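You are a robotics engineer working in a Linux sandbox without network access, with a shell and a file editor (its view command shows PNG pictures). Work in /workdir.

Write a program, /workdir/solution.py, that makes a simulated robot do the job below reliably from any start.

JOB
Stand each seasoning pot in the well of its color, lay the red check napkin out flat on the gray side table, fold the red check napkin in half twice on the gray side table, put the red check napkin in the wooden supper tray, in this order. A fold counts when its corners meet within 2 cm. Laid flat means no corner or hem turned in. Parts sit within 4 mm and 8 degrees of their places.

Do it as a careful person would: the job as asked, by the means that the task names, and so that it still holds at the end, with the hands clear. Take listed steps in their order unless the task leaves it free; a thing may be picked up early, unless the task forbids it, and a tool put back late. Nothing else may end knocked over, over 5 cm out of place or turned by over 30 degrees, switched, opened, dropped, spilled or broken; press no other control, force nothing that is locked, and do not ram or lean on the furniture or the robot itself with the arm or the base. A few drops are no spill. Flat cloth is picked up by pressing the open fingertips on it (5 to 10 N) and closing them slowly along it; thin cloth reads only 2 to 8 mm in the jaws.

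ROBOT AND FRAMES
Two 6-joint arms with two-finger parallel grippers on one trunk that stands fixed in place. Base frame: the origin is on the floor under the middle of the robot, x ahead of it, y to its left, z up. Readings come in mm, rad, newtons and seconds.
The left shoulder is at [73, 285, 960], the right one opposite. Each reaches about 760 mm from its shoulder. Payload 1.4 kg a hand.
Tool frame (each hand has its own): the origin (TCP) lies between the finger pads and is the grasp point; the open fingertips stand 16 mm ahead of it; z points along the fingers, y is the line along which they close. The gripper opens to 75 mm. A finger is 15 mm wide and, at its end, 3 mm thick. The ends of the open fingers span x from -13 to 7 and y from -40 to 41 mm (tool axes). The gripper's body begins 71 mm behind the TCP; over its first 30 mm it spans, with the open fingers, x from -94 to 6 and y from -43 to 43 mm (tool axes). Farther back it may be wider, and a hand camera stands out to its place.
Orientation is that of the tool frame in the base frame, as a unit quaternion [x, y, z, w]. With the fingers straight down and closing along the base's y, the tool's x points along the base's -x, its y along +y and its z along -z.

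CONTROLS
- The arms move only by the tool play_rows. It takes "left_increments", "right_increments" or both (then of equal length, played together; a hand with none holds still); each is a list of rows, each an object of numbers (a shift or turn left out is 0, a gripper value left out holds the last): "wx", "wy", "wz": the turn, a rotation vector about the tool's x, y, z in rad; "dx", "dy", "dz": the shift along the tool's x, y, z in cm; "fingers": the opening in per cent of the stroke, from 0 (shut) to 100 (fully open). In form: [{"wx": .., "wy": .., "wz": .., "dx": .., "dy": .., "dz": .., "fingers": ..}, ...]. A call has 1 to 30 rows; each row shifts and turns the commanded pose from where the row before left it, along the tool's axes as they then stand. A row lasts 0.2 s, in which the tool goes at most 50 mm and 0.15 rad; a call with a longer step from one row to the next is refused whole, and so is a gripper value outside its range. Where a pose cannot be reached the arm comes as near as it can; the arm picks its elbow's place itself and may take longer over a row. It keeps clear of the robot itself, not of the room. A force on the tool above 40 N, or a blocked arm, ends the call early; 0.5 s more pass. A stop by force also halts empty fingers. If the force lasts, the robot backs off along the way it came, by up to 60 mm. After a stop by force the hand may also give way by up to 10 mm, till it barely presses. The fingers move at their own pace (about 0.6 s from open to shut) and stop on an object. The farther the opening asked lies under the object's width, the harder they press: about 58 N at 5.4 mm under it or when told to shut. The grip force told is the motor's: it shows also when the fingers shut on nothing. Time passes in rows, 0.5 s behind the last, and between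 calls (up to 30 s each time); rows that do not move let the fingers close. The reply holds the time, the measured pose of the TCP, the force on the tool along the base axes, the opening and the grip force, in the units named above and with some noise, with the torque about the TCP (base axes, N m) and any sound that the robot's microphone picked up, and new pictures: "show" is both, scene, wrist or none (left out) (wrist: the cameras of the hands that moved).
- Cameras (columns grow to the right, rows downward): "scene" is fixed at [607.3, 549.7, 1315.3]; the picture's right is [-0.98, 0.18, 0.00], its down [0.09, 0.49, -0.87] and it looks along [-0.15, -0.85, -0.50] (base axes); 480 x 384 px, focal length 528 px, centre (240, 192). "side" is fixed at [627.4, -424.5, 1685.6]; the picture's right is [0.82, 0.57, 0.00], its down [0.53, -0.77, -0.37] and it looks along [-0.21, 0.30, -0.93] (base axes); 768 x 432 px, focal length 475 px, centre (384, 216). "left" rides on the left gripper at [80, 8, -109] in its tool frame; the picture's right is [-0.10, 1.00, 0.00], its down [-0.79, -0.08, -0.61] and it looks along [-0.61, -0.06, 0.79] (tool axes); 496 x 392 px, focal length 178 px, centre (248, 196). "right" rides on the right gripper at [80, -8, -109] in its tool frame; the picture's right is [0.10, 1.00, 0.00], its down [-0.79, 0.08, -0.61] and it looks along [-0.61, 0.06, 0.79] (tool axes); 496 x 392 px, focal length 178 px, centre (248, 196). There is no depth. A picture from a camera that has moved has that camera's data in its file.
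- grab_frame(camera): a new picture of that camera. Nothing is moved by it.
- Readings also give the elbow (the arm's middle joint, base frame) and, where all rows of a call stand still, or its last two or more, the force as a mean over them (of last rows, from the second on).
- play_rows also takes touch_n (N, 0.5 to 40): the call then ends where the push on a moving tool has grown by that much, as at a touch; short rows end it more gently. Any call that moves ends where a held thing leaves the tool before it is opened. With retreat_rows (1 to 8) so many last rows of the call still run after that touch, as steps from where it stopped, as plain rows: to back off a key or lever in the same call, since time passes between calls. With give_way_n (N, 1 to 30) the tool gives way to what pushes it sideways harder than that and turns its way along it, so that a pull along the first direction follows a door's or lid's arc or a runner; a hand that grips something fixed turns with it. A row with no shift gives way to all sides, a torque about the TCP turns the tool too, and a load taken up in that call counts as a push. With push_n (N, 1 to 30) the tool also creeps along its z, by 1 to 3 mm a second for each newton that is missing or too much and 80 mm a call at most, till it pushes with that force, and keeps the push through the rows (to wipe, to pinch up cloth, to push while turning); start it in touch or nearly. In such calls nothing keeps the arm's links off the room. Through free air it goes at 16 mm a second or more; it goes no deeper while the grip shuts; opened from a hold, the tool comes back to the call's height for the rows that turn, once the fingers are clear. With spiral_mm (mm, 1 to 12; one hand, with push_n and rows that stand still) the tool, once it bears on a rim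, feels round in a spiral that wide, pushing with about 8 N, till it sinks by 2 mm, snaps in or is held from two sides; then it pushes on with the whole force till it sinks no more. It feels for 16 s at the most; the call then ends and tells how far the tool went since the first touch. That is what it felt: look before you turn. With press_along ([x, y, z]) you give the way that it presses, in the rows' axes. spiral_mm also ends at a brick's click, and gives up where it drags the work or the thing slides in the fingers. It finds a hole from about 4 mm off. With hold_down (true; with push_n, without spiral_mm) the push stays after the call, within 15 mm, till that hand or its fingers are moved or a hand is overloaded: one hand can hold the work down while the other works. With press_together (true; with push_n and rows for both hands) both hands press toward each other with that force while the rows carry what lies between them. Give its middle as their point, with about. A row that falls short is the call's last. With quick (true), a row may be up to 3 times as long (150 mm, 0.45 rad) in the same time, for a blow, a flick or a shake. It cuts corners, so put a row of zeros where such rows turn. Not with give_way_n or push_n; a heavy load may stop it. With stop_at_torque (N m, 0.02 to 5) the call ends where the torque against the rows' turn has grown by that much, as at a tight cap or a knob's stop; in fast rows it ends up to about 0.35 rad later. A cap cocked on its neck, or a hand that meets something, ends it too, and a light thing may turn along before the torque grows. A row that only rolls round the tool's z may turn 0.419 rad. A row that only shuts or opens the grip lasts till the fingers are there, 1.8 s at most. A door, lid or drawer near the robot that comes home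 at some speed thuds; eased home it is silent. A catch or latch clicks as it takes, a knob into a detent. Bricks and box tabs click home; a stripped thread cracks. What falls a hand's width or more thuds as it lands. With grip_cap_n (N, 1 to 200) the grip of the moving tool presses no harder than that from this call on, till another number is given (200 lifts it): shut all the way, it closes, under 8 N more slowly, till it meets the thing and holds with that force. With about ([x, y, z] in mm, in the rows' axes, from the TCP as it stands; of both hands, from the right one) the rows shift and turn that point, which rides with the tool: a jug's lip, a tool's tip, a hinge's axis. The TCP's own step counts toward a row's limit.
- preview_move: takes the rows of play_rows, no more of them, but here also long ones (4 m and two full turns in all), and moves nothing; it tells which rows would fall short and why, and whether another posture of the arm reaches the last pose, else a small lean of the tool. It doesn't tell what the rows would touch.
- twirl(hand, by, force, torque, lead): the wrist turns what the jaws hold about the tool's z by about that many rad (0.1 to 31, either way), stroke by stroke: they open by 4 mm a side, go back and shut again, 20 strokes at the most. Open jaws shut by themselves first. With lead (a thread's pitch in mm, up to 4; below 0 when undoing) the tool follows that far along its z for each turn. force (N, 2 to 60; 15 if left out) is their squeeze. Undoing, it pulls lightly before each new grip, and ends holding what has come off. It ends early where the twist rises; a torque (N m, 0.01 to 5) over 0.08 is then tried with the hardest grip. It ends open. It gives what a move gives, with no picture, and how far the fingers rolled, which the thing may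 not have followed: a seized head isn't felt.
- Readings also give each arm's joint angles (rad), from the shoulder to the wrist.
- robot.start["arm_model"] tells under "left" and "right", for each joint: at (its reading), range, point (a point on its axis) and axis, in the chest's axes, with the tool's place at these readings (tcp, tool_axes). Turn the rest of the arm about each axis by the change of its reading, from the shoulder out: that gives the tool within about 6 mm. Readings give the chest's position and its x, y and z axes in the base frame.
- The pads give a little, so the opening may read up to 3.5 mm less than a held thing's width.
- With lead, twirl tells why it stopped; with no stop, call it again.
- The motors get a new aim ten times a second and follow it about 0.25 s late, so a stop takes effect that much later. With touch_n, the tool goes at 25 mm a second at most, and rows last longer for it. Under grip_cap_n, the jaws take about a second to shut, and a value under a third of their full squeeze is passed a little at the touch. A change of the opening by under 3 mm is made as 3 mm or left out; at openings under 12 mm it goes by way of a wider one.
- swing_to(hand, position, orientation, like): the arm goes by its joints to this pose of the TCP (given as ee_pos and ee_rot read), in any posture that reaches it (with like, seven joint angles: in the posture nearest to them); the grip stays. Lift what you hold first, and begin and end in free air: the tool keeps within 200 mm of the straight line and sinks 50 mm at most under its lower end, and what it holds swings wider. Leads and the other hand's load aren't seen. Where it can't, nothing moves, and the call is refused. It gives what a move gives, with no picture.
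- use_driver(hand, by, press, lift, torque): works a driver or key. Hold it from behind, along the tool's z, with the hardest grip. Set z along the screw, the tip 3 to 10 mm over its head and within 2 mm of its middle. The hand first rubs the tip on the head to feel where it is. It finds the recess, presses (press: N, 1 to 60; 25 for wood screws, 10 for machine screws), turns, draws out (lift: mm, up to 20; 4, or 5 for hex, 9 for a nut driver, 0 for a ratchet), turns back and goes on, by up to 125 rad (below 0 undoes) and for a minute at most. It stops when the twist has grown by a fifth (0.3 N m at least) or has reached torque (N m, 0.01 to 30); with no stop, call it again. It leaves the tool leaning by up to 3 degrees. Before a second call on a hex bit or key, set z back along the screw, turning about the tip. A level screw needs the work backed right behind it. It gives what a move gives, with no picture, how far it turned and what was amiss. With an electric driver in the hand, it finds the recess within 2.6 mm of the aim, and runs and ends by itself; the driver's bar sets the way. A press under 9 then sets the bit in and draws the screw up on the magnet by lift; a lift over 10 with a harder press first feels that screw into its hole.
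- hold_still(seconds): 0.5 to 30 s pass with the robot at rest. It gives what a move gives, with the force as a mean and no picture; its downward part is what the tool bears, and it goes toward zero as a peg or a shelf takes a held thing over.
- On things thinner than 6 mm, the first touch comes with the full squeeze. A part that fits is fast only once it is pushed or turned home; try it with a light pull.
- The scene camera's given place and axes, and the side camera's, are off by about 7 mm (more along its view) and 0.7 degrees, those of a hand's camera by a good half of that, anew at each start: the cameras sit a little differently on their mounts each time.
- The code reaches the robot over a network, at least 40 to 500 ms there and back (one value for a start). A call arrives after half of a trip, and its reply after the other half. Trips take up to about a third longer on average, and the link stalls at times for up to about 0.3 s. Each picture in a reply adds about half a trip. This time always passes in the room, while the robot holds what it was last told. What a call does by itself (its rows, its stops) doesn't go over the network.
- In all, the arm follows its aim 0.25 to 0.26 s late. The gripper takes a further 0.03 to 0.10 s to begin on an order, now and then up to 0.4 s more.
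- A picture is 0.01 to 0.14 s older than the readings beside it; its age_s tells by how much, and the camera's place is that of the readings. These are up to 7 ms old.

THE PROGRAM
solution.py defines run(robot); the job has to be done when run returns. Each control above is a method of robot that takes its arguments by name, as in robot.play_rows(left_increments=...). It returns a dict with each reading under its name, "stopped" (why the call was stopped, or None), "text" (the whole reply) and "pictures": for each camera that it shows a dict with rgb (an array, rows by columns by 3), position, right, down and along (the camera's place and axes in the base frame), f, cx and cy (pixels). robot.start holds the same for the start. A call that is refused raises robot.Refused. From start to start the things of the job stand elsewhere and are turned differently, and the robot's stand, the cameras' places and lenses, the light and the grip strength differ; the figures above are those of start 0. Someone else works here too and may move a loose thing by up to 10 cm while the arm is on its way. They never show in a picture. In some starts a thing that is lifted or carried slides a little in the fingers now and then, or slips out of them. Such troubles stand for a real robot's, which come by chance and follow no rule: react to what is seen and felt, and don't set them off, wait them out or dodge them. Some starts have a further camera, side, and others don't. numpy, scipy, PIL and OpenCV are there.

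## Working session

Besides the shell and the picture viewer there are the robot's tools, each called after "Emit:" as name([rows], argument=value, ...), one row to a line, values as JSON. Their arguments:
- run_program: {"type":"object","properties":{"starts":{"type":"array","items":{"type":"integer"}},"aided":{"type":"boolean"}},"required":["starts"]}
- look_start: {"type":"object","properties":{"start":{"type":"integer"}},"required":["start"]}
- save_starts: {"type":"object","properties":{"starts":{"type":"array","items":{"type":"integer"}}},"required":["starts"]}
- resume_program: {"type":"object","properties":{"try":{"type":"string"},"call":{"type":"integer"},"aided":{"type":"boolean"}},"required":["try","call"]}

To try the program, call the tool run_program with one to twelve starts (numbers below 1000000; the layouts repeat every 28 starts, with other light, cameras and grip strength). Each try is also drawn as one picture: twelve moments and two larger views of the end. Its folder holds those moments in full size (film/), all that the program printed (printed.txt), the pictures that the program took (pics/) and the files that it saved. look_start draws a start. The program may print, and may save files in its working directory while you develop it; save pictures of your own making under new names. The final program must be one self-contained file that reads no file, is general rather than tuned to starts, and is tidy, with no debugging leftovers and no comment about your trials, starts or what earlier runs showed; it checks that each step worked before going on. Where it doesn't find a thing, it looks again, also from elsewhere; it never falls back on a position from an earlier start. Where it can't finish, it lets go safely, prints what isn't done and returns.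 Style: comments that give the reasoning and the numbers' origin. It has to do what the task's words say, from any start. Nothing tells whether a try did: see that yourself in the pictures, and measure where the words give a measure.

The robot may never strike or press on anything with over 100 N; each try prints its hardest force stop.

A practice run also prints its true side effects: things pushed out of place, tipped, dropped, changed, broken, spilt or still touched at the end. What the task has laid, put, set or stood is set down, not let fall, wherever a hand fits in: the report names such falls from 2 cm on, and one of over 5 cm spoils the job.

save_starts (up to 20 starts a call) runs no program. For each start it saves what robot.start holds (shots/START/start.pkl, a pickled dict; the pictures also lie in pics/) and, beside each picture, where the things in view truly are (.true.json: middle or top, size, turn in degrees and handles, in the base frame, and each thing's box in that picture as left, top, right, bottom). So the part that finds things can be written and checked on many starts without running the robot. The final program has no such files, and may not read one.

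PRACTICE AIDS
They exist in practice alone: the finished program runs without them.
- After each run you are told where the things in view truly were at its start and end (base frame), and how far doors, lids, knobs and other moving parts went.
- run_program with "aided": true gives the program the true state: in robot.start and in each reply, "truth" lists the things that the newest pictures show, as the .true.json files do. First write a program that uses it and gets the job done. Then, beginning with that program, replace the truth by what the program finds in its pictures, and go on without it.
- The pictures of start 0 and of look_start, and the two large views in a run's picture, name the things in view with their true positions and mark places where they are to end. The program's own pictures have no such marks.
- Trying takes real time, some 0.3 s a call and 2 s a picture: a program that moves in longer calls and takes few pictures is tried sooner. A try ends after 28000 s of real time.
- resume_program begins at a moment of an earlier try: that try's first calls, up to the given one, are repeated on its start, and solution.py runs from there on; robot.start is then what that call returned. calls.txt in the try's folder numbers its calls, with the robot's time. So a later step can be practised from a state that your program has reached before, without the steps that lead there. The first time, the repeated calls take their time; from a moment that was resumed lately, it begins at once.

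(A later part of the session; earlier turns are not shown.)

Emit:
run_program(starts=[2,7,14,27,33,40,44,53], aided=true)

```text
start 2: the program ran to its end; ended at 160 s after 119 calls; force stops 0; side effects: none; picture: runs/017_start2/film.png
truly, at the start (base frame, mm): white seasoning pot middle [329.0, -428.0, 768.0], turned -112.0 degrees; black seasoning pot middle [310.0, -197.0, 768.0], turned -134.0 degrees; red seasoning pot middle [338.0, -493.0, 768.0], turned 104.0 degrees; green seasoning pot middle [311.0, -328.0, 768.0], turned 124.0 degrees; red check napkin middle [563.0, -46.0, 759.0], its own corners [[503.0, -40.0, 743.0], [545.0, -116.0, 741.0], [611.0, -105.0, 741.0], [561.0, 63.0, 741.0]], 21% lying open; gray side table top [485.0, 65.0, 740.0], turned -90.0 degrees; wooden supper tray top [557.0, -380.0, 745.0], turned -90.0 degrees; wooden supper tray middle [530.0, -380.0, 752.0], turned -90.0 degrees; piston ring middle [420.0, 170.0, 744.0], turned -90.0 degrees; roll of ground lamb middle [510.0, 167.0, 777.0], turned -90.0 degrees; small ceramic coaster middle [510.0, 167.0, 743.0], turned 0.0 degrees; piston middle [425.0, 255.0, 757.0], turned -90.0 degrees; hand wheel middle [347.0, 285.0, 747.0], turned -90.0 degrees; stuffer barrel middle [510.0, 249.0, 782.0], turned -90.0 degrees
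truly, at the end (base frame, mm): white seasoning pot middle [420.0, -298.0, 774.0], turned -112.0 degrees; black seasoning pot middle [419.0, -353.0, 774.0], turned -135.0 degrees; red seasoning pot middle [420.0, -407.0, 774.0], turned 179.0 degrees; green seasoning pot middle [420.0, -461.0, 774.0], turned 124.0 degrees; red check napkin middle [563.0, -46.0, 759.0], its own corners [[503.0, -40.0, 743.0], [545.0, -116.0, 741.0], [611.0, -105.0, 741.0], [561.0, 63.0, 741.0]], 21% lying open; gray side table top [485.0, 65.0, 740.0], turned -90.0 degrees; wooden supper tray top [557.0, -380.0, 745.0], turned -90.0 degrees; hand wheel middle [347.0, 285.0, 747.0], turned -90.0 degrees; stuffing nozzle middle [350.0, 382.0, 750.0], turned 0.0 degrees; spindle holder middle [355.0, 490.0, 755.0], turned -90.0 degrees; piston middle [425.0, 255.0, 757.0], turned -90.0 degrees; piston ring middle [420.0, 170.0, 744.0], turned -90.0 degrees; stuffer base middle [473.0, 385.0, 820.0], turned -90.0 degrees; stuffer barrel middle [510.0, 249.0, 782.0], turned -90.0 degrees; wooden supper tray middle [530.0, -380.0, 752.0], turned -90.0 degrees; roll of ground lamb middle [510.0, 167.0, 777.0], turned -90.0 degrees

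start 7: the program ran to its end; ended at 154 s after 118 calls; force stops 0; side effects: none; picture: runs/017_start7/film.png
truly, at the start (base frame, mm): white seasoning pot middle [454.0, -269.0, 768.0], turned -70.0 degrees; black seasoning pot middle [349.0, -370.0, 768.0], turned -85.0 degrees; red seasoning pot middle [324.0, -436.0, 768.0], turned -49.0 degrees; green seasoning pot middle [292.0, -379.0, 768.0], turned 1.0 degrees; red check napkin middle [510.0, -151.0, 763.0], its own corners [[446.0, -130.0, 741.0], [469.0, -227.0, 741.0], [569.0, -169.0, 741.0], [537.0, -32.0, 741.0]], 22% lying open; gray side table top [485.0, 15.0, 740.0], turned -90.0 degrees; wooden supper tray top [557.0, -430.0, 745.0], turned -90.0 degrees; piston ring middle [420.0, 120.0, 744.0], turned -90.0 degrees; roll of ground lamb middle [510.0, 117.0, 777.0], turned -90.0 degrees; wooden supper tray middle [530.0, -430.0, 752.0], turned -90.0 degrees; hand wheel middle [347.0, 235.0, 747.0], turned -90.0 degrees; piston middle [425.0, 205.0, 757.0], turned -90.0 degrees; small ceramic coaster middle [510.0, 117.0, 743.0], turned 0.0 degrees; stuffer barrel middle [510.0, 199.0, 782.0], turned -90.0 degrees; stuffing nozzle middle [350.0, 332.0, 750.0], turned 0.0 degrees; stuffer base middle [473.0, 335.0, 820.0], turned -90.0 degrees
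truly, at the end (base frame, mm): white seasoning pot middle [420.0, -348.0, 774.0], turned -69.0 degrees; black seasoning pot middle [419.0, -402.0, 774.0], turned -10.0 degrees; red seasoning pot middle [419.0, -457.0, 774.0], turned 10.0 degrees; green seasoning pot middle [419.0, -511.0, 774.0], turned 16.0 degrees; red check napkin middle [510.0, -151.0, 763.0], its own corners [[446.0, -130.0, 741.0], [469.0, -227.0, 741.0], [569.0, -169.0, 741.0], [537.0, -32.0, 741.0]], 22% lying open; gray side table top [485.0, 15.0, 740.0], turned -90.0 degrees; wooden supper tray top [557.0, -430.0, 745.0], turned -90.0 degrees; stuffing nozzle middle [350.0, 332.0, 750.0], turned 0.0 degrees; spindle middle [355.0, 440.0, 784.0], turned 0.0 degrees; hand wheel middle [347.0, 235.0, 747.0], turned -90.0 degrees; spindle holder middle [355.0, 440.0, 755.0], turned -90.0 degrees; piston middle [425.0, 205.0, 757.0], turned -90.0 degrees; stuffer base middle [473.0, 335.0, 820.0], turned -90.0 degrees; piston ring middle [420.0, 120.0, 744.0], turned -90.0 degrees; stuffer barrel middle [510.0, 199.0, 782.0], turned -90.0 degrees; crossbar middle [443.0, 510.0, 746.0], turned -90.0 degrees

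start 14: the program ran to its end; ended at 169 s after 133 calls; force stops 0; side effects: none; picture: runs/017_start14/film.png
truly, at the start (base frame, mm): white seasoning pot middle [334.0, -475.0, 768.0], turned -69.0 degrees; black seasoning pot middle [338.0, -347.0, 768.0], turned -173.0 degrees; red seasoning pot middle [334.0, -549.0, 768.0], turned 158.0 degrees; green seasoning pot middle [379.0, -143.0, 768.0], turned 14.0 degrees; red check napkin middle [581.0, -80.0, 759.0], its own corners [[501.0, -68.0, 741.0], [528.0, -169.0, 741.0], [662.0, -115.0, 741.0], [571.0, 34.0, 765.0]], 28% lying open; gray side table top [485.0, 15.0, 740.0], turned -90.0 degrees; wooden supper tray top [557.0, -430.0, 745.0], turned -90.0 degrees; piston ring middle [420.0, 120.0, 744.0], turned -90.0 degrees; roll of ground lamb middle [510.0, 117.0, 777.0], turned -90.0 degrees; hand wheel middle [347.0, 235.0, 747.0], turned -90.0 degrees; piston middle [425.0, 205.0, 757.0], turned -90.0 degrees; wooden supper tray middle [530.0, -430.0, 752.0], turned -90.0 degrees; small ceramic coaster middle [510.0, 117.0, 743.0], turned 0.0 degrees; stuffer barrel middle [510.0, 199.0, 782.0], turned -90.0 degrees; stuffing nozzle middle [350.0, 332.0, 750.0], turned 0.0 degrees; stuffer base middle [473.0, 335.0, 820.0], turned -90.0 degrees
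truly, at the end (base frame, mm): white seasoning pot middle [420.0, -348.0, 774.0], turned -18.0 degrees; black seasoning pot middle [420.0, -403.0, 774.0], turned -173.0 degrees; red seasoning pot middle [418.0, -457.0, 774.0], turned -128.0 degrees; green seasoning pot middle [420.0, -510.0, 774.0], turned 14.0 degrees; red check napkin middle [581.0, -80.0, 759.0], its own corners [[501.0, -68.0, 741.0], [528.0, -169.0, 741.0], [662.0, -115.0, 741.0], [571.0, 34.0, 765.0]], 28% lying open; gray side table top [485.0, 15.0, 740.0], turned -90.0 degrees; wooden supper tray top [557.0, -430.0, 745.0], turned -90.0 degrees; stuffing nozzle middle [350.0, 332.0, 750.0], turned 0.0 degrees; spindle middle [355.0, 440.0, 784.0], turned 0.0 degrees; hand wheel middle [347.0, 235.0, 747.0], turned -90.0 degrees; spindle holder middle [355.0, 440.0, 755.0], turned -90.0 degrees; piston middle [425.0, 205.0, 757.0], turned -90.0 degrees; stuffer base middle [473.0, 335.0, 820.0], turned -90.0 degrees; piston ring middle [420.0, 120.0, 744.0], turned -90.0 degrees; stuffer barrel middle [510.0, 199.0, 782.0], turned -90.0 degrees; crossbar middle [443.0, 510.0, 746.0], turned -90.0 degrees

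start 27: the program ran to its end; ended at 166 s after 114 calls; force stops 0; side effects: none; picture: runs/017_start27/film.png
truly, at the start (base frame, mm): white seasoning pot middle [384.0, -142.0, 768.0], turned 171.0 degrees; black seasoning pot middle [330.0, -359.0, 768.0], turned 146.0 degrees; red seasoning pot middle [344.0, -500.0, 768.0], turned 44.0 degrees; green seasoning pot middle [335.0, -204.0, 768.0], turned -144.0 degrees; red check napkin middle [523.0, -29.0, 761.0], its own corners [[479.0, -21.0, 743.0], [506.0, -101.0, 741.0], [567.0, -91.0, 757.0], [534.0, 101.0, 744.0]], 20% lying open; gray side table top [485.0, 65.0, 740.0], turned -90.0 degrees; wooden supper tray top [557.0, -380.0, 745.0], turned -90.0 degrees; wooden supper tray middle [530.0, -380.0, 752.0], turned -90.0 degrees; piston ring middle [420.0, 170.0, 744.0], turned -90.0 degrees; roll of ground lamb middle [510.0, 167.0, 777.0], turned -90.0 degrees; hand wheel middle [347.0, 285.0, 747.0], turned -90.0 degrees; piston middle [425.0, 255.0, 757.0], turned -90.0 degrees; small ceramic coaster middle [510.0, 167.0, 743.0], turned 0.0 degrees; stuffer barrel middle [510.0, 249.0, 782.0], turned -90.0 degrees; stuffing nozzle middle [350.0, 382.0, 750.0], turned 0.0 degrees
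truly, at the end (base frame, mm): white seasoning pot middle [420.0, -299.0, 774.0], turned -144.0 degrees; black seasoning pot middle [419.0, -352.0, 774.0], turned 145.0 degrees; red seasoning pot middle [418.0, -407.0, 774.0], turned 119.0 degrees; green seasoning pot middle [420.0, -460.0, 774.0], turned -129.0 degrees; red check napkin middle [523.0, -29.0, 761.0], its own corners [[479.0, -21.0, 743.0], [506.0, -101.0, 741.0], [567.0, -91.0, 757.0], [534.0, 101.0, 744.0]], 20% lying open; gray side table top [485.0, 65.0, 740.0], turned -90.0 degrees; wooden supper tray top [557.0, -380.0, 745.0], turned -90.0 degrees; hand wheel middle [347.0, 285.0, 747.0], turned -90.0 degrees; stuffing nozzle middle [350.0, 382.0, 750.0], turned 0.0 degrees; piston middle [425.0, 255.0, 757.0], turned -90.0 degrees; piston ring middle [420.0, 170.0, 744.0], turned -90.0 degrees; stuffer base middle [473.0, 385.0, 820.0], turned -90.0 degrees; stuffer barrel middle [510.0, 249.0, 782.0], turned -90.0 degrees; wooden supper tray middle [530.0, -380.0, 752.0], turned -90.0 degrees; roll of ground lamb middle [510.0, 167.0, 777.0], turned -90.0 degrees; crossbar middle [443.0, 560.0, 746.0], turned -90.0 degrees

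start 33: the program ran to its end; ended at 138 s after 114 calls; force stops 0; side effects: none; picture: runs/017_start33/film.png
truly, at the start (base frame, mm): white seasoning pot middle [345.0, -388.0, 768.0], turned -59.0 degrees; black seasoning pot middle [333.0, -273.0, 768.0], turned 123.0 degrees; red seasoning pot middle [313.0, -474.0, 768.0], turned 106.0 degrees; green seasoning pot middle [343.0, -176.0, 768.0], turned 4.0 degrees; red check napkin middle [476.0, -38.0, 759.0], its own corners [[421.0, -47.0, 745.0], [481.0, -111.0, 741.0], [541.0, -50.0, 766.0], [486.0, 98.0, 741.0]], 23% lying open; gray side table top [485.0, 65.0, 740.0], turned -90.0 degrees; wooden supper tray top [557.0, -380.0, 745.0], turned -90.0 degrees; piston ring middle [420.0, 170.0, 744.0], turned -90.0 degrees; wooden supper tray middle [530.0, -380.0, 752.0], turned -90.0 degrees; roll of ground lamb middle [510.0, 167.0, 777.0], turned -90.0 degrees; small ceramic coaster middle [510.0, 167.0, 743.0], turned 0.0 degrees; hand wheel middle [347.0, 285.0, 747.0], turned -90.0 degrees; piston middle [425.0, 255.0, 757.0], turned -90.0 degrees; stuffer barrel middle [510.0, 249.0, 782.0], turned -90.0 degrees
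truly, at the end (base frame, mm): white seasoning pot middle [418.0, -299.0, 774.0], turned 31.0 degrees; black seasoning pot middle [419.0, -352.0, 774.0], turned 122.0 degrees; red seasoning pot middle [419.0, -406.0, 774.0], turned 136.0 degrees; green seasoning pot middle [420.0, -461.0, 774.0], turned 4.0 degrees; red check napkin middle [476.0, -38.0, 759.0], its own corners [[421.0, -47.0, 745.0], [481.0, -111.0, 741.0], [541.0, -50.0, 766.0], [486.0, 98.0, 741.0]], 23% lying open; gray side table top [485.0, 65.0, 740.0], turned -90.0 degrees; wooden supper tray top [557.0, -380.0, 745.0], turned -90.0 degrees; hand wheel middle [347.0, 285.0, 747.0], turned -90.0 degrees; stuffing nozzle middle [350.0, 382.0, 750.0], turned 0.0 degrees; spindle middle [355.0, 490.0, 784.0], turned 0.0 degrees; spindle holder middle [355.0, 490.0, 755.0], turned -90.0 degrees; piston middle [425.0, 255.0, 757.0], turned -90.0 degrees; piston ring middle [420.0, 170.0, 744.0], turned -90.0 degrees; stuffer base middle [473.0, 385.0, 820.0], turned -90.0 degrees; stuffer barrel middle [510.0, 249.0, 782.0], turned -90.0 degrees; wooden supper tray middle [530.0, -380.0, 752.0], turned -90.0 degrees

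start 40: the program ran to its end; ended at 159 s after 137 calls; force stops 0; side effects: none; picture: runs/017_start40/film.png
truly, at the start (base frame, mm): white seasoning pot middle [349.0, -391.0, 768.0], turned -94.0 degrees; black seasoning pot middle [328.0, -209.0, 768.0], turned -130.0 degrees; red seasoning pot middle [304.0, -453.0, 768.0], turned -83.0 degrees; green seasoning pot middle [472.0, -209.0, 768.0], turned 67.0 degrees; red check napkin middle [472.0, -63.0, 762.0], its own corners [[417.0, -82.0, 745.0], [471.0, -143.0, 741.0], [514.0, -113.0, 741.0], [456.0, 76.0, 753.0]], 21% lying open; gray side table top [485.0, 65.0, 740.0], turned -90.0 degrees; wooden supper tray top [557.0, -380.0, 745.0], turned -90.0 degrees; wooden supper tray middle [530.0, -380.0, 752.0], turned -90.0 degrees; piston ring middle [420.0, 170.0, 744.0], turned -90.0 degrees; roll of ground lamb middle [510.0, 167.0, 777.0], turned -90.0 degrees; small ceramic coaster middle [510.0, 167.0, 743.0], turned 0.0 degrees; piston middle [425.0, 255.0, 757.0], turned -90.0 degrees; hand wheel middle [347.0, 285.0, 747.0], turned -90.0 degrees; stuffer barrel middle [510.0, 249.0, 782.0], turned -90.0 degrees
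truly, at the end (base frame, mm): white seasoning pot middle [420.0, -300.0, 774.0], turned 0.0 degrees; black seasoning pot middle [419.0, -353.0, 774.0], turned -135.0 degrees; red seasoning pot middle [418.0, -406.0, 774.0], turned 9.0 degrees; green seasoning pot middle [420.0, -460.0, 774.0], turned 67.0 degrees; red check napkin middle [472.0, -63.0, 762.0], its own corners [[417.0, -82.0, 745.0], [471.0, -143.0, 741.0], [514.0, -113.0, 741.0], [456.0, 76.0, 753.0]], 21% lying open; gray side table top [485.0, 65.0, 740.0], turned -90.0 degrees; wooden supper tray top [557.0, -380.0, 745.0], turned -90.0 degrees; hand wheel middle [347.0, 285.0, 747.0], turned -90.0 degrees; stuffing nozzle middle [350.0, 382.0, 750.0], turned 0.0 degrees; piston middle [425.0, 255.0, 757.0], turned -90.0 degrees; piston ring middle [420.0, 170.0, 744.0], turned -90.0 degrees; stuffer base middle [473.0, 385.0, 820.0], turned -90.0 degrees; stuffer barrel middle [510.0, 249.0, 782.0], turned -90.0 degrees; wooden supper tray middle [530.0, -380.0, 752.0], turned -90.0 degrees; roll of ground lamb middle [510.0, 167.0, 777.0], turned -90.0 degrees; small ceramic coaster middle [510.0, 167.0, 743.0], turned 0.0 degrees

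start 44: the program ran to its end; ended at 148 s after 116 calls; force stops 0; side effects: none; picture: runs/017_start44/film.png
truly, at the start (base frame, mm): white seasoning pot middle [383.0, -109.0, 768.0], turned -37.0 degrees; black seasoning pot middle [422.0, -188.0, 768.0], turned -86.0 degrees; red seasoning pot middle [392.0, -364.0, 768.0], turned 177.0 degrees; green seasoning pot middle [448.0, -104.0, 768.0], turned 101.0 degrees; red check napkin middle [566.0, -22.0, 763.0], its own corners [[518.0, -10.0, 741.0], [530.0, -112.0, 741.0], [640.0, -59.0, 743.0], [567.0, 106.0, 741.0]], 24% lying open; gray side table top [535.0, 65.0, 740.0], turned -90.0 degrees; wooden supper tray top [607.0, -380.0, 745.0], turned -90.0 degrees; piston ring middle [470.0, 170.0, 744.0], turned -90.0 degrees; wooden supper tray middle [580.0, -380.0, 752.0], turned -90.0 degrees; hand wheel middle [397.0, 285.0, 747.0], turned -90.0 degrees; roll of ground lamb middle [560.0, 167.0, 777.0], turned -90.0 degrees; piston middle [475.0, 255.0, 757.0], turned -90.0 degrees; small ceramic coaster middle [560.0, 167.0, 743.0], turned 0.0 degrees; stuffer barrel middle [560.0, 249.0, 782.0], turned -90.0 degrees; stuffing nozzle middle [400.0, 382.0, 750.0], turned 0.0 degrees
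truly, at the end (base frame, mm): white seasoning pot middle [470.0, -299.0, 774.0], turned 8.0 degrees; black seasoning pot middle [469.0, -352.0, 774.0], turned -86.0 degrees; red seasoning pot middle [469.0, -408.0, 774.0], turned -93.0 degrees; green seasoning pot middle [469.0, -460.0, 774.0], turned 100.0 degrees; red check napkin middle [566.0, -22.0, 763.0], its own corners [[518.0, -10.0, 741.0], [530.0, -112.0, 741.0], [640.0, -59.0, 743.0], [567.0, 106.0, 741.0]], 24% lying open; gray side table top [535.0, 65.0, 740.0], turned -90.0 degrees; wooden supper tray top [607.0, -380.0, 745.0], turned -90.0 degrees; hand wheel middle [397.0, 285.0, 747.0], turned -90.0 degrees; stuffing nozzle middle [400.0, 382.0, 750.0], turned 0.0 degrees; spindle middle [405.0, 490.0, 784.0], turned 0.0 degrees; spindle holder middle [405.0, 490.0, 755.0], turned -90.0 degrees; piston middle [475.0, 255.0, 757.0], turned -90.0 degrees; brass nut middle [383.0, 557.0, 747.0], turned 0.0 degrees; piston ring middle [470.0, 170.0, 744.0], turned -90.0 degrees; stuffer base middle [523.0, 385.0, 820.0], turned -90.0 degrees; stuffer barrel middle [560.0, 249.0, 782.0], turned -90.0 degrees

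start 53: the program ran to its end; ended at 206 s after 180 calls; force stops 0; side effects: none; picture: runs/017_start53/film.png
truly, at the start (base frame, mm): white seasoning pot middle [426.0, -249.0, 768.0], turned 69.0 degrees; black seasoning pot middle [496.0, -282.0, 768.0], turned 70.0 degrees; red seasoning pot middle [380.0, -528.0, 768.0], turned 55.0 degrees; green seasoning pot middle [381.0, -435.0, 768.0], turned 83.0 degrees; red check napkin middle [549.0, -175.0, 759.0], its own corners [[499.0, -199.0, 746.0], [566.0, -252.0, 741.0], [621.0, -195.0, 741.0], [548.0, -50.0, 741.0]], 23% lying open; gray side table top [535.0, -35.0, 740.0], turned -90.0 degrees; wooden supper tray top [607.0, -480.0, 745.0], turned -90.0 degrees; piston ring middle [470.0, 70.0, 744.0], turned -90.0 degrees; hand wheel middle [397.0, 185.0, 747.0], turned -90.0 degrees; piston middle [475.0, 155.0, 757.0], turned -90.0 degrees; roll of ground lamb middle [560.0, 67.0, 777.0], turned -90.0 degrees; small ceramic coaster middle [560.0, 67.0, 743.0], turned 0.0 degrees; stuffer barrel middle [560.0, 149.0, 782.0], turned -90.0 degrees; stuffing nozzle middle [400.0, 282.0, 750.0], turned 0.0 degrees; wooden supper tray middle [580.0, -480.0, 752.0], turned -90.0 degrees; stuffer base middle [523.0, 285.0, 820.0], turned -90.0 degrees
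truly, at the end (base frame, mm): white seasoning pot middle [470.0, -398.0, 774.0], turned 113.0 degrees; black seasoning pot middle [470.0, -452.0, 774.0], turned 115.0 degrees; red seasoning pot middle [469.0, -508.0, 774.0], turned 57.0 degrees; green seasoning pot middle [469.0, -560.0, 774.0], turned 96.0 degrees; red check napkin middle [549.0, -175.0, 759.0], its own corners [[499.0, -199.0, 746.0], [566.0, -252.0, 741.0], [621.0, -195.0, 741.0], [548.0, -50.0, 741.0]], 23% lying open; gray side table top [535.0, -35.0, 740.0], turned -90.0 degrees; wooden supper tray top [607.0, -480.0, 745.0], turned -90.0 degrees; spindle middle [405.0, 390.0, 784.0], turned 0.0 degrees; stuffing nozzle middle [400.0, 282.0, 750.0], turned 0.0 degrees; spindle holder middle [405.0, 390.0, 755.0], turned -90.0 degrees; brass nut middle [383.0, 457.0, 747.0], turned 0.0 degrees; hand wheel middle [397.0, 185.0, 747.0], turned -90.0 degrees; brass nut middle [383.0, 515.0, 747.0], turned 0.0 degrees; post sleeve middle [440.0, 470.0, 752.0], turned -90.0 degrees; stuffer base middle [523.0, 285.0, 820.0], turned -90.0 degrees; piston middle [475.0, 155.0, 757.0], turned -90.0 degrees
```

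```bash
cd /workdir; ls; ls src dev runs | head -150; wc -l src/*
```

```text
cache
dev
m_scene0.png
m_scene1.png
m_side0.png
m_side1.png
pics
runs
shots
solution.py
src
start0
summ.py
summ2.py
v.png
v1.png
v2.png
v3.png
dev:
base0.py
build.py
calfit.pkl
calfit.py
calmodel.py
caps.pkl
caps.py
caps2.pkl
cloth0.py
devtools.py
e1.py
e2.py
e3.py
e4.py
e5.py
e6.py
heaps.py
kin.py
kin0.py
lib.py
mont.py
obs.pkl
ov.py
pots0.py
surveys.pkl
t.py
t10.py
t11.py
t12.py
t13.py
t14.py
t15.py
t16.py
t17.py
t18.py
t19.py
t2.py
t20.py
t21.py
t22.py
t3.py
t4.py
t5.py
t6.py
t7.py
t8.py
t9.py
vis0.py

runs:
003_start0
004_start10
005_start1
005_start4
005_start7
005_start9
006_start15
006_start2
006_start6
006_start9
007_start2
008_start2
009_start2
010_start2
011_start2
012_start15
013_start10
013_start27
014_start27
015_start0
015_start12
015_start16
015_start17
015_start20
015_start24
015_start25
015_start3
015_start5
015_start7
016_start14
016_start17
016_start2
016_start24
016_start27
016_start30
016_start37
016_start7
017_start14
017_start2
017_start27
017_start33
017_start40
017_start44
017_start53
017_start7

src:
10_geometry.py
20_view.py
30_calib.py
40_rig.py
50_potsight.py
55_pots.py
  141 src/10_geometry.py
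  101 src/20_view.py
  225 src/30_calib.py
  198 src/40_rig.py
  167 src/50_potsight.py
  176 src/55_pots.py
 1008 total
```

```bash
cd /workdir; cat src/10_geometry.py src/20_view.py
```

```text
import cv2
import numpy as np
from scipy.spatial.transform import Rotation

# ---------------------------------------------------------------- dimensions
# All lengths are in mm. The sizes of the things were measured once, in pictures of them.
TABLE_Z = 740.0
TRAY_HALF = np.array([144.0, 114.0])   # outside; the wells are at the -x end
TRAY_RIM_Z, TRAY_FLOOR_Z, RING_Z = 764.0, 745.0, 762.0
RING_RADIUS = 24.5
WELLS = np.array([[-111.2, (k - 1.5) * 54.33, RING_Z] for k in range(4)])
POT_RADIUS, POT_HEIGHT = 17.0, 57.0
# The tray stands in a corner of the room. In its frame: the wall behind it (x), the wall to its
# right (y), and boxes round other people's things and their leaning card on the table's left.
WALLS = (164.0, -170.0)
NEIGHBOURS = np.array([[[-250, 513, 0], [160, 1100, 760]], [[-60, 513, 0], [160, 1100, 830]],
                       [[50, 513, 0], [160, 1100, 1100]]], float)

# The arms, from robot.start["arm_model"]; its third joint is fixed and is left out.
SIDE = {"left": 1, "right": -1}
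JOINT_MIN = np.array([-2.58, -1.535, 0.45, -1.535, 0.035, -2.059])   # 0.45: elbow nearly straight
JOINT_MAX = np.array([2.58, 2.059, 3.054, 1.535, 3.106, 2.059])
UPPER_ARM, FOREARM, WRIST_LINK = 264.0, np.array([245.0, 0, 60]), 74.0
WRIST_TO_TCP = np.array([-44.0, 0, -166.3])
DOWN = np.diag([-1.0, 1, -1])          # fingers straight down, closing along y
UP = np.array([0.0, 0, 1])


class Trouble(Exception):
    """A step cannot be done as planned."""


# ------------------------------------------------------------------ geometry
def rot(v):
    return cv2.Rodrigues(np.asarray(v, float))[0]


def rotvec(R):
    return Rotation.from_matrix(R).as_rotvec()


def rot_x(a):
    return rot([a, 0, 0])


def rot_y(a):
    return rot([0, a, 0])


def rot_z(a):
    return rot([0, 0, a])


def unit(v):
    v = np.asarray(v, float)
    return v / (np.linalg.norm(v, axis=-1, keepdims=True) + 1e-9)


def ramp(x, zero, one):
    return np.clip((x - zero) / (one - zero), 0, 1)


def at(xy, z):
    return np.array([xy[0], xy[1], z], float)


def aim(heading, lean=0.0):
    """Tool orientation with a level closing line: the fingers lean from straight down
    towards `heading` (both in degrees), and the camera is on the side they lean away from."""
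    return rot_z(np.radians(heading)) @ rot_y(-np.radians(lean)) @ DOWN


def arm_base(hand):
    return np.array([60.0, 300.0 * SIDE[hand], 960.0])


def forward(hand, q):
    """TCP position and orientation, and the places of shoulder, elbow and the two wrist joints."""
    s = -SIDE[hand]
    R = rot_z(s * q[0])
    joints = [arm_base(hand) + 20 * R[:, 0]]
    for turn, link in ((q[1], UPPER_ARM * UP), (q[2] - np.pi / 2, FOREARM),
                       (q[3] - np.pi / 2, -WRIST_LINK * UP)):
        R = R @ rot_y(turn)
        joints.append(joints[-1] + R @ link)
    R = R @ rot_x(-s * (q[4] - np.pi / 2)) @ rot_z(-s * q[5])
    return joints[-1] + R @ WRIST_TO_TCP, R @ DOWN, np.array(joints)


def inverse(hand, p, R):
    """Joint angles of the elbow-up posture, or None where the arm is too short."""
    s = -SIDE[hand]
    M = R @ DOWN
    wrist = p - M @ WRIST_TO_TCP - arm_base(hand)
    heading = np.arctan2(wrist[1], wrist[0])
    N = rot_z(-heading) @ M
    pitch = np.arctan2(N[0, 2], N[2, 2])
    r = np.hypot(wrist[0], wrist[1]) - 20 + WRIST_LINK * np.sin(pitch)
    z = wrist[2] + WRIST_LINK * np.cos(pitch)
    a, b, c = UPPER_ARM, np.linalg.norm(FOREARM), np.hypot(r, z)
    if not 50 < c < a + b:
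        return None
    shoulder = np.arctan2(r, z) - np.arccos((a * a + c * c - b * b) / (2 * a * c))
    elbow = np.arccos((c * c - a * a - b * b) / (2 * a * b)) + np.arctan2(FOREARM[2], FOREARM[0])
    return np.array([s * heading, shoulder, elbow, pitch - shoulder - elbow + np.pi,
                     np.pi / 2 + s * np.arcsin(np.clip(N[1, 2], -1, 1)),
                     -s * np.arctan2(N[1, 0], N[1, 1])])


HOME_JOINTS = inverse("right", np.array([290.0, -285, 980]), DOWN)


def between(a, b, t):
    """The pose at fraction t of the straight way from pose a to pose b."""
    return a[0] + t * (b[0] - a[0]), a[1] @ rot(t * rotvec(a[1].T @ b[1]))


def finger_hull(sign, opening):
    """Corners of one wedge-shaped finger in the tool frame."""
    half = opening / 2
    return np.array([[7, half, 16], [7, half + 3, 16], [-13, half, 16], [-13, half + 3, 16],
                     [7, half, -65], [7, half + 29, -58], [-94, half, -71],
                     [-94, half + 7, -71]]) * [1, sign, 1]


HAND_BODY = np.array([[x, y, z] for x, z in ((-94, -68), (8, -68), (0, -130)) for y in (-56, 56)], float)


def hand_points(hand, pose, opening):
    """Points in the base frame that outline the fingers, the body, the camera and the wrist."""
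    t = np.linspace(0, 1, 9)[:, None, None]
    fingers = [(hull[:4] + t * (hull[4:] - hull[:4])).reshape(-1, 3)
               for hull in (finger_hull(1, opening), finger_hull(-1, opening))]
    rail = [[-96, y, -54] for y in (-45, -15, 15, 45)]
    camera = [[x, y + 8 * SIDE[hand], z] for x, z in ((70, -85), (108, -110), (85, -150)) for y in (-25, 0, 25)]
    points = pose[0] + np.vstack(fingers + [HAND_BODY, rail, camera]) @ pose[1].T
    # A motor stands out from the wrist by 95 mm, away from the shoulder.
    wrist = pose[0] - pose[1] @ DOWN @ WRIST_TO_TCP
    out = unit(at(wrist - arm_base(hand), 0))
    motor = [wrist + x * out + y * np.cross(UP, out) for x, y in ((95, -30), (95, 30), (0, -45), (0, 45))]
    return np.vstack([points, motor])


# ------------------------------------------------------------------ pictures
def sample(image, uv):
    """Bilinear look-up at picture points of any shape; zero outside the picture."""
    flat = np.clip(np.asarray(uv, np.float32).reshape(-1, 2) - 0.5, -1e4, 1e4)
    padded = np.zeros((-(-max(len(flat), 1) // 1000) * 1000, 2), np.float32)
    padded[:len(flat)] = flat
    values = cv2.remap(image, padded.reshape(-1, 1000, 2), None, cv2.INTER_LINEAR)
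    return values.reshape((-1,) + image.shape[2:])[:len(flat)].reshape(np.shape(uv)[:-1] + image.shape[2:])


def project(camera, points):
    p, R, f, centre = camera
    d = (np.asarray(points, float) - p) @ R
    return centre + f * d[..., :2] / np.maximum(d[..., 2:], 1e-3)


def chroma(image):
    """log(R/G) and log(G/B): colour that does not depend on how brightly a thing is lit."""
    log = np.log(np.maximum(image, 1))
    return log[..., 0] - log[..., 1], log[..., 1] - log[..., 2]


class View:
    """One picture, white-balanced, with the readings that belong to it."""

    def __init__(self, name, picture, reading):
        self.name = name
        image = picture["rgb"].astype(np.float32) + 4
        u, v = chroma(image)
        # The table and the walls are gray and fill most of every picture.
        gray = (abs(u) < 0.25) & (abs(v) < 0.25) & (image[..., 1] > 55)
        if gray.sum() > 500:
            image *= np.exp([-np.median(u[gray]), 0, np.median(v[gray])]).astype(np.float32)
        self.image = image
        u, v = chroma(cv2.GaussianBlur(image, (0, 0), 0.7))
        # The tray's wood has u about 0.4 and v about 0.6; red things have v near 0.
        self.wood = (ramp(v, 0.22, 0.36) * ramp(u, 0.08, 0.2) * ramp(u - v, 0.3, 0.12)).astype(np.float32)
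        axes = np.array([picture["right"], picture["down"], picture["along"]], float).T
        self.told = (np.array(picture["position"], float), Rotation.from_matrix(axes).as_matrix(),
                     picture["f"], np.array([picture["cx"], picture["cy"]]))
        self.camera = self.told
        self.free = np.ones(image.shape[:2], np.float32)
        if name in SIDE:
            self.joints = np.delete(reading[name + "_joint angles"], 2)
            self.read = read_pose(reading, name)
            self.tool = self.read
            self.opening = reading[name + "_gripper_width"]

    def project(self, points):
        return project(self.camera, points)

    def on_plane(self, uv, z):
        p, R, f, centre = self.camera
        uv = (np.asarray(uv, float) - centre) / f
        ray = np.concatenate([uv, np.ones(uv.shape[:-1] + (1,))], -1) @ R.T
        return p + ray * (z - p[2]) / np.minimum(ray[..., 2:], -1e-3)

    def hide(self, points, margin=3):
        """Mark the outline of a convex body as not to be looked at."""
        p, R = self.camera[:2]
        if np.all((points - p) @ R[:, 2] > 5):
            hull = cv2.convexHull(np.clip(self.project(points), -5e3, 5e3).astype(np.int32))
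            cv2.fillConvexPoly(self.free, hull, 0)
            cv2.polylines(self.free, [hull], True, 0, 2 * margin)

    def hide_hand(self, tool, opening, margin=3):
        p, R = tool
        for part in (finger_hull(1, opening), finger_hull(-1, opening), HAND_BODY):
            self.hide(p + part @ R.T, margin)

    def normals(self, points, tangents, inward):
        """Where edge points show, and the edges' normals in the picture, on the side of `inward`."""
        uv = self.project(points)
        t = unit(self.project(points + tangents) - uv)
        n = np.c_[-t[:, 1], t[:, 0]]
        return uv, n * np.sign(((self.project(points + inward) - uv) * n).sum(1))[:, None]

    def edges(self, inside, uv, n, reach):
        """Search along normals for the step from a region (`inside`, 0 to 1, behind the normal)
        to anything else. Returns the sub-pixel places and which were found."""
        s = np.arange(-reach - 2, reach + 2.01, 0.5)
        line = uv[:, None] + s[None, :, None] * n[:, None]
        colour, region, free = sample(self.image, line), sample(inside, line), sample(self.free, line) > 0.99
        i = np.arange(4, len(s) - 4)
        step = np.linalg.norm(colour[:, i + 1] - colour[:, i - 1], axis=2) / (colour[:, i].mean(2) + 20)
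        score = (step * np.maximum(region[:, i - 4], region[:, i - 3])
                 * (1 - np.minimum(region[:, i + 4], region[:, i + 3]))
                 * free[:, i - 4] * free[:, i + 4] * np.exp(-0.5 * (s[i] / reach) ** 2))
        k = i[score.argmax(1)]
        # The edge lies where the colour has gone half of the way from one side to the other.
        piece = colour[np.arange(len(uv))[:, None], k[:, None] + np.arange(-3, 4)]
        change = piece[:, -1] - piece[:, 0]
        gone = ((piece - piece[:, :1]) * change[:, None]).sum(2) / ((change ** 2).sum(1)[:, None] + 1e-6)
        offset = s[k] + 1.25 - 0.5 * np.clip(gone[:, 1:-1], 0, 1).sum(1)
        return uv + offset[:, None] * n, score.max(1) > 0.04


def read_pose(reading, hand):
    return np.array(reading[hand + "_ee_pos"], float), Rotation.from_quat(reading[hand + "_ee_rot"]).as_matrix()
```

```bash
cd /workdir; cat src/40_rig.py
```

```text
# -------------------------------------------------------------------- motion
class Rig:
    """Both arms, commanded by true poses: (position, rotation) pairs in the base frame."""

    def __init__(self, robot):
        self.robot, self.reading = robot, robot.start
        self.command = {hand: read_pose(self.reading, hand) for hand in SIDE}
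        self.touched = {}   # hand: its height when a stop or a push last shifted its command
        self.fixed = [name for name in robot.start["pictures"] if name not in SIDE]
        self.cal = Calibration(np.zeros(3), self.fixed + list(SIDE))
        self.room = None   # the tray's frame at the start, which tells where the walls are
        self.pots = {}   # colour: middle of the cap, for the pots that stand somewhere

    def joints(self, hand):
        return np.delete(self.reading[hand + "_joint angles"], 2)

    def tool(self, hand):
        """Where the hand is."""
        return self.cal.true_tool(hand, self.joints(hand), read_pose(self.reading, hand))

    def goal(self, hand):
        """Where the hand was last told to be."""
        q = inverse(hand, *self.command[hand])
        return self.cal.true_tool(hand, self.joints(hand) if q is None else q, self.command[hand])

    def opening(self, hand):
        return self.reading[hand + "_gripper_width"]

    def clearance(self, hand, pose, opening=75.0, ignore=None):
        """The least gap between the hand and the room, pots included and the table's top left out."""
        points = hand_points(hand, pose, opening)
        local = (points - at(self.room, 0)) @ rot_z(self.room[2])
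        gaps = [WALLS[0] - local[:, 0], local[:, 1] - WALLS[1]]
        gaps += [np.maximum(low - local, local - high).max(1) for low, high in NEIGHBOURS]
        gaps += [np.maximum(np.linalg.norm(points[:, :2] - cap[:2], axis=1) - POT_RADIUS, points[:, 2] - cap[2] - CAP_RISE)
                 for colour, cap in self.pots.items() if colour != ignore]
        return np.min(gaps)

    def slack(self, hand, pose):
        """How far (rad) the arm stays from its joints' limits in this pose; below 0 out of reach."""
        q = self.cal.read_joints(hand, pose)
        return -1.0 if q is None else min((q - JOINT_MIN).min(), (JOINT_MAX - q).min())

    def play(self, rows, **options):
        """Play rows for one or both hands; returns why they stopped early, or None."""
        self.reading = self.robot.play_rows(**{hand + "_increments": r for hand, r in rows.items()}, **options)
        lost = self.reading["stopped"] or "push_n" in options or "out of reach" in self.reading["text"]
        for hand in rows:
            p, R = self.command[hand]
            for row in rows[hand]:
                p = p + R @ [10 * row.get(k, 0) for k in ("dx", "dy", "dz")]
                R = R @ rot([row.get(k, 0) for k in ("wx", "wy", "wz")])
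            self.command[hand] = p, R
            # A stop or a push shifts the command by an unknown amount. The reading stands in
            # for it, and does so well once the hand has come free of what it touched.
            height = self.tool(hand)[0][2]
            if lost or height > self.touched.get(hand, np.inf) + 8:
                self.command[hand] = read_pose(self.reading, hand)
                self.touched[hand] = height if lost else np.inf
        return self.reading["stopped"]

    def move(self, paths, step=40.0, opening=None, **options):
        """Go along straight lines through lists of poses, one list for each hand that moves,
        by `step` mm a row at the most. Returns why the move stopped early, or None."""
        true = {hand: self.goal(hand) for hand in paths}
        told = {hand: self.command[hand] for hand in paths}
        rows = {hand: [] for hand in paths}
        for poses in zip(*paths.values()):
            ends = dict(zip(paths, poses))
            count = int(max(max(np.linalg.norm(p - true[hand][0]) / step,
                                np.linalg.norm(rotvec(true[hand][1].T @ R)) / min(0.13, step / 120))
                            for hand, (p, R) in ends.items())) + 1
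            for hand in paths:
                for i in range(count):
                    q = self.cal.read_joints(hand, between(true[hand], ends[hand], (i + 1) / count))
                    if q is None:
                        raise Trouble(f"the {hand} hand does not reach {ends[hand][0].round()}")
                    (p0, R0), (p1, R1) = told[hand], forward(hand, q)[:2]
                    row = np.r_[R0.T @ (p1 - p0) / 10, rotvec(R0.T @ R1)].tolist()
                    rows[hand].append(dict(zip(("dx", "dy", "dz", "wx", "wy", "wz"), row)))
                    told[hand] = p1, R1
            true = ends
        for r in rows.values():
            if opening is not None:
                r[0]["fingers"] = opening / 0.75
        for first in range(0, len(r), 30):
            if self.play({hand: r[first:first + 30] for hand, r in rows.items()}, **options):
                return self.reading["stopped"]
        return None

    def go(self, paths, **options):
        """A move through free air, where nothing should stop it."""
        stopped = self.move(paths, **options)
        if stopped:
            raise Trouble(stopped)

    def grip(self, openings, **options):
        self.play({hand: [{"fingers": mm / 0.75}] for hand, mm in openings.items()}, **options)

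    def look(self, name):
        """A new picture, placed by the calibration, with the hands masked out."""
        view = View(name, self.robot.grab_frame(camera=name)["pictures"][name], self.reading)
        self.cal.pose_view(view)
        if name in SIDE:
            view.hide_hand(view.tool, view.opening)
        return view

    def travel(self, hand, pose, opening=None, step=40.0):
        """Go from one pose above all things to another, by the roomiest of a few ways."""
        start = self.goal(hand)
        q0, q1 = inverse(hand, *start), inverse(hand, *pose)
        if q0 is None or q1 is None:
            raise Trouble(f"the {hand} hand does not reach {pose[0].round()}")
        floor = min(start[0][2], pose[0][2])
        arc = [forward(hand, q0 + t * (q1 - q0))[:2] for t in np.linspace(0, 1, int(abs(q1 - q0).max() / 0.25) + 2)[1:]]
        hub = np.array([330.0, 240 * SIDE[hand], max(floor, 880)])
        ways = [[pose], [(pose[0], start[1]), pose], [(start[0], pose[1]), pose],
                [(hub, start[1]), (hub, pose[1]), pose], [(at(p, max(p[2], floor)), R) for p, R in arc]]
        enough = min(20, self.clearance(hand, start, self.opening(hand)) - 2,
                     self.clearance(hand, pose, self.opening(hand)) - 2)

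        def room(way):
            poses = [between(a, b, t) for a, b in zip([start] + way, way) for t in np.linspace(0, 1, 3 + 8 // len(way))[1:]]
            if min(self.slack(hand, pose) for pose in poses) < 0:
                return -np.inf
            return min([enough] + [self.clearance(hand, pose, self.opening(hand)) for pose in poses])

        self.go({hand: max(ways, key=room)}, opening=opening, step=step)

    def settle(self, hand, pose, tolerance=0.8):
        """The soft joints come to rest a little off their command; move it until they don't."""
        for _ in range(3):
            miss = pose[0] - self.tool(hand)[0]
            if np.linalg.norm(miss) > tolerance:
                self.go({hand: [(self.goal(hand)[0] + miss, pose[1])]}, step=10)

    def rise(self, hands, mm, **options):
        self.go({hand: [(self.goal(hand)[0] + mm * UP, self.goal(hand)[1])] for hand in hands}, **options)

    def press(self, hand, rows, newtons, **options):
        """Press straight down, however the hand leans."""
        return self.play({hand: rows}, push_n=newtons, press_along=(-self.tool(hand)[1][2]).tolist(), **options)

    def park(self, hand):
        """High up in front of its own shoulder, out of the other hand's way."""
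        self.travel(hand, (np.array([215.0, 320 * SIDE[hand], 1000]), aim(0, 5)))

    def look_from(self, hand, pose):
        self.travel(hand, pose)
        return self.look(hand)

    def vantage(self, hand, target, height, heading, lean, tilt=0.0):
        """A pose with the TCP at `height` from which the camera sees `target` just above the
        fingertips; it leans further if the arm is too short. None if there is no such pose."""
        for more in range(0, 45, 5):
            R = aim(heading, lean + more) @ rot_x(np.radians(tilt))
            sight = R @ [-0.33, 0, 0.94]
            camera = R @ [80, 0, -109]
            p = target + sight * (height + camera[2] - target[2]) / sight[2] - camera
            if self.slack(hand, (p, R)) > 0.1 and self.clearance(hand, (p, R)) > 25:
                return p, R
        return None

    def calibrate(self):
        """Find the tray, then look at it with each hand from several sides. Returns the pictures."""
        views = [View(name, picture, self.reading) for name, picture in self.robot.start["pictures"].items()]
        tray = find_tray(views)
        if tray is None:
            raise Trouble("the tray is not to be seen")
        self.cal.state[:3] = tray
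        for view in views:
            if view.name in self.fixed:
                self.cal.see_tray(view, rough=True)
        self.room = self.cal.tray.copy()
        self.park("left")
        tours = {"right": [(-110, 0, 960, 0, 10, 0), (-90, 30, 900, -40, 5, 10), (-100, 60, 940, -30, 15, -10),
                           (-140, 20, 880, 15, 0, -8), (-80, 90, 960, 10, 15, 12)],
                 "left": [(-70, 60, 960, -70, 30, 0), (-90, 60, 900, -45, 35, 12), (-60, 80, 920, -90, 30, -15),
                          (-60, 70, 990, -60, 40, 0), (-70, 90, 880, -65, 25, 5)]}
        seen = []
        for hand, tour in tours.items():
            poses = [self.vantage(hand, place(self.cal.tray, [x, y, 750]), *angles) for x, y, *angles in tour]
            views = [self.look_from(hand, pose) for pose in poses if pose]
            self.cal.see_fingertips(views)
            fits = 0
            for view in views + views[:2]:
                view.free[:] = 1
                self.cal.pose_view(view)
                view.hide_hand(view.tool, view.opening)
                fits += self.cal.see_tray(view, rough=fits < 2)
            if fits < 2:
                raise Trouble(f"the {hand} hand's camera does not find the tray")
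            self.park(hand)
            seen += views
        self.room = self.cal.tray.copy()
        return seen
```

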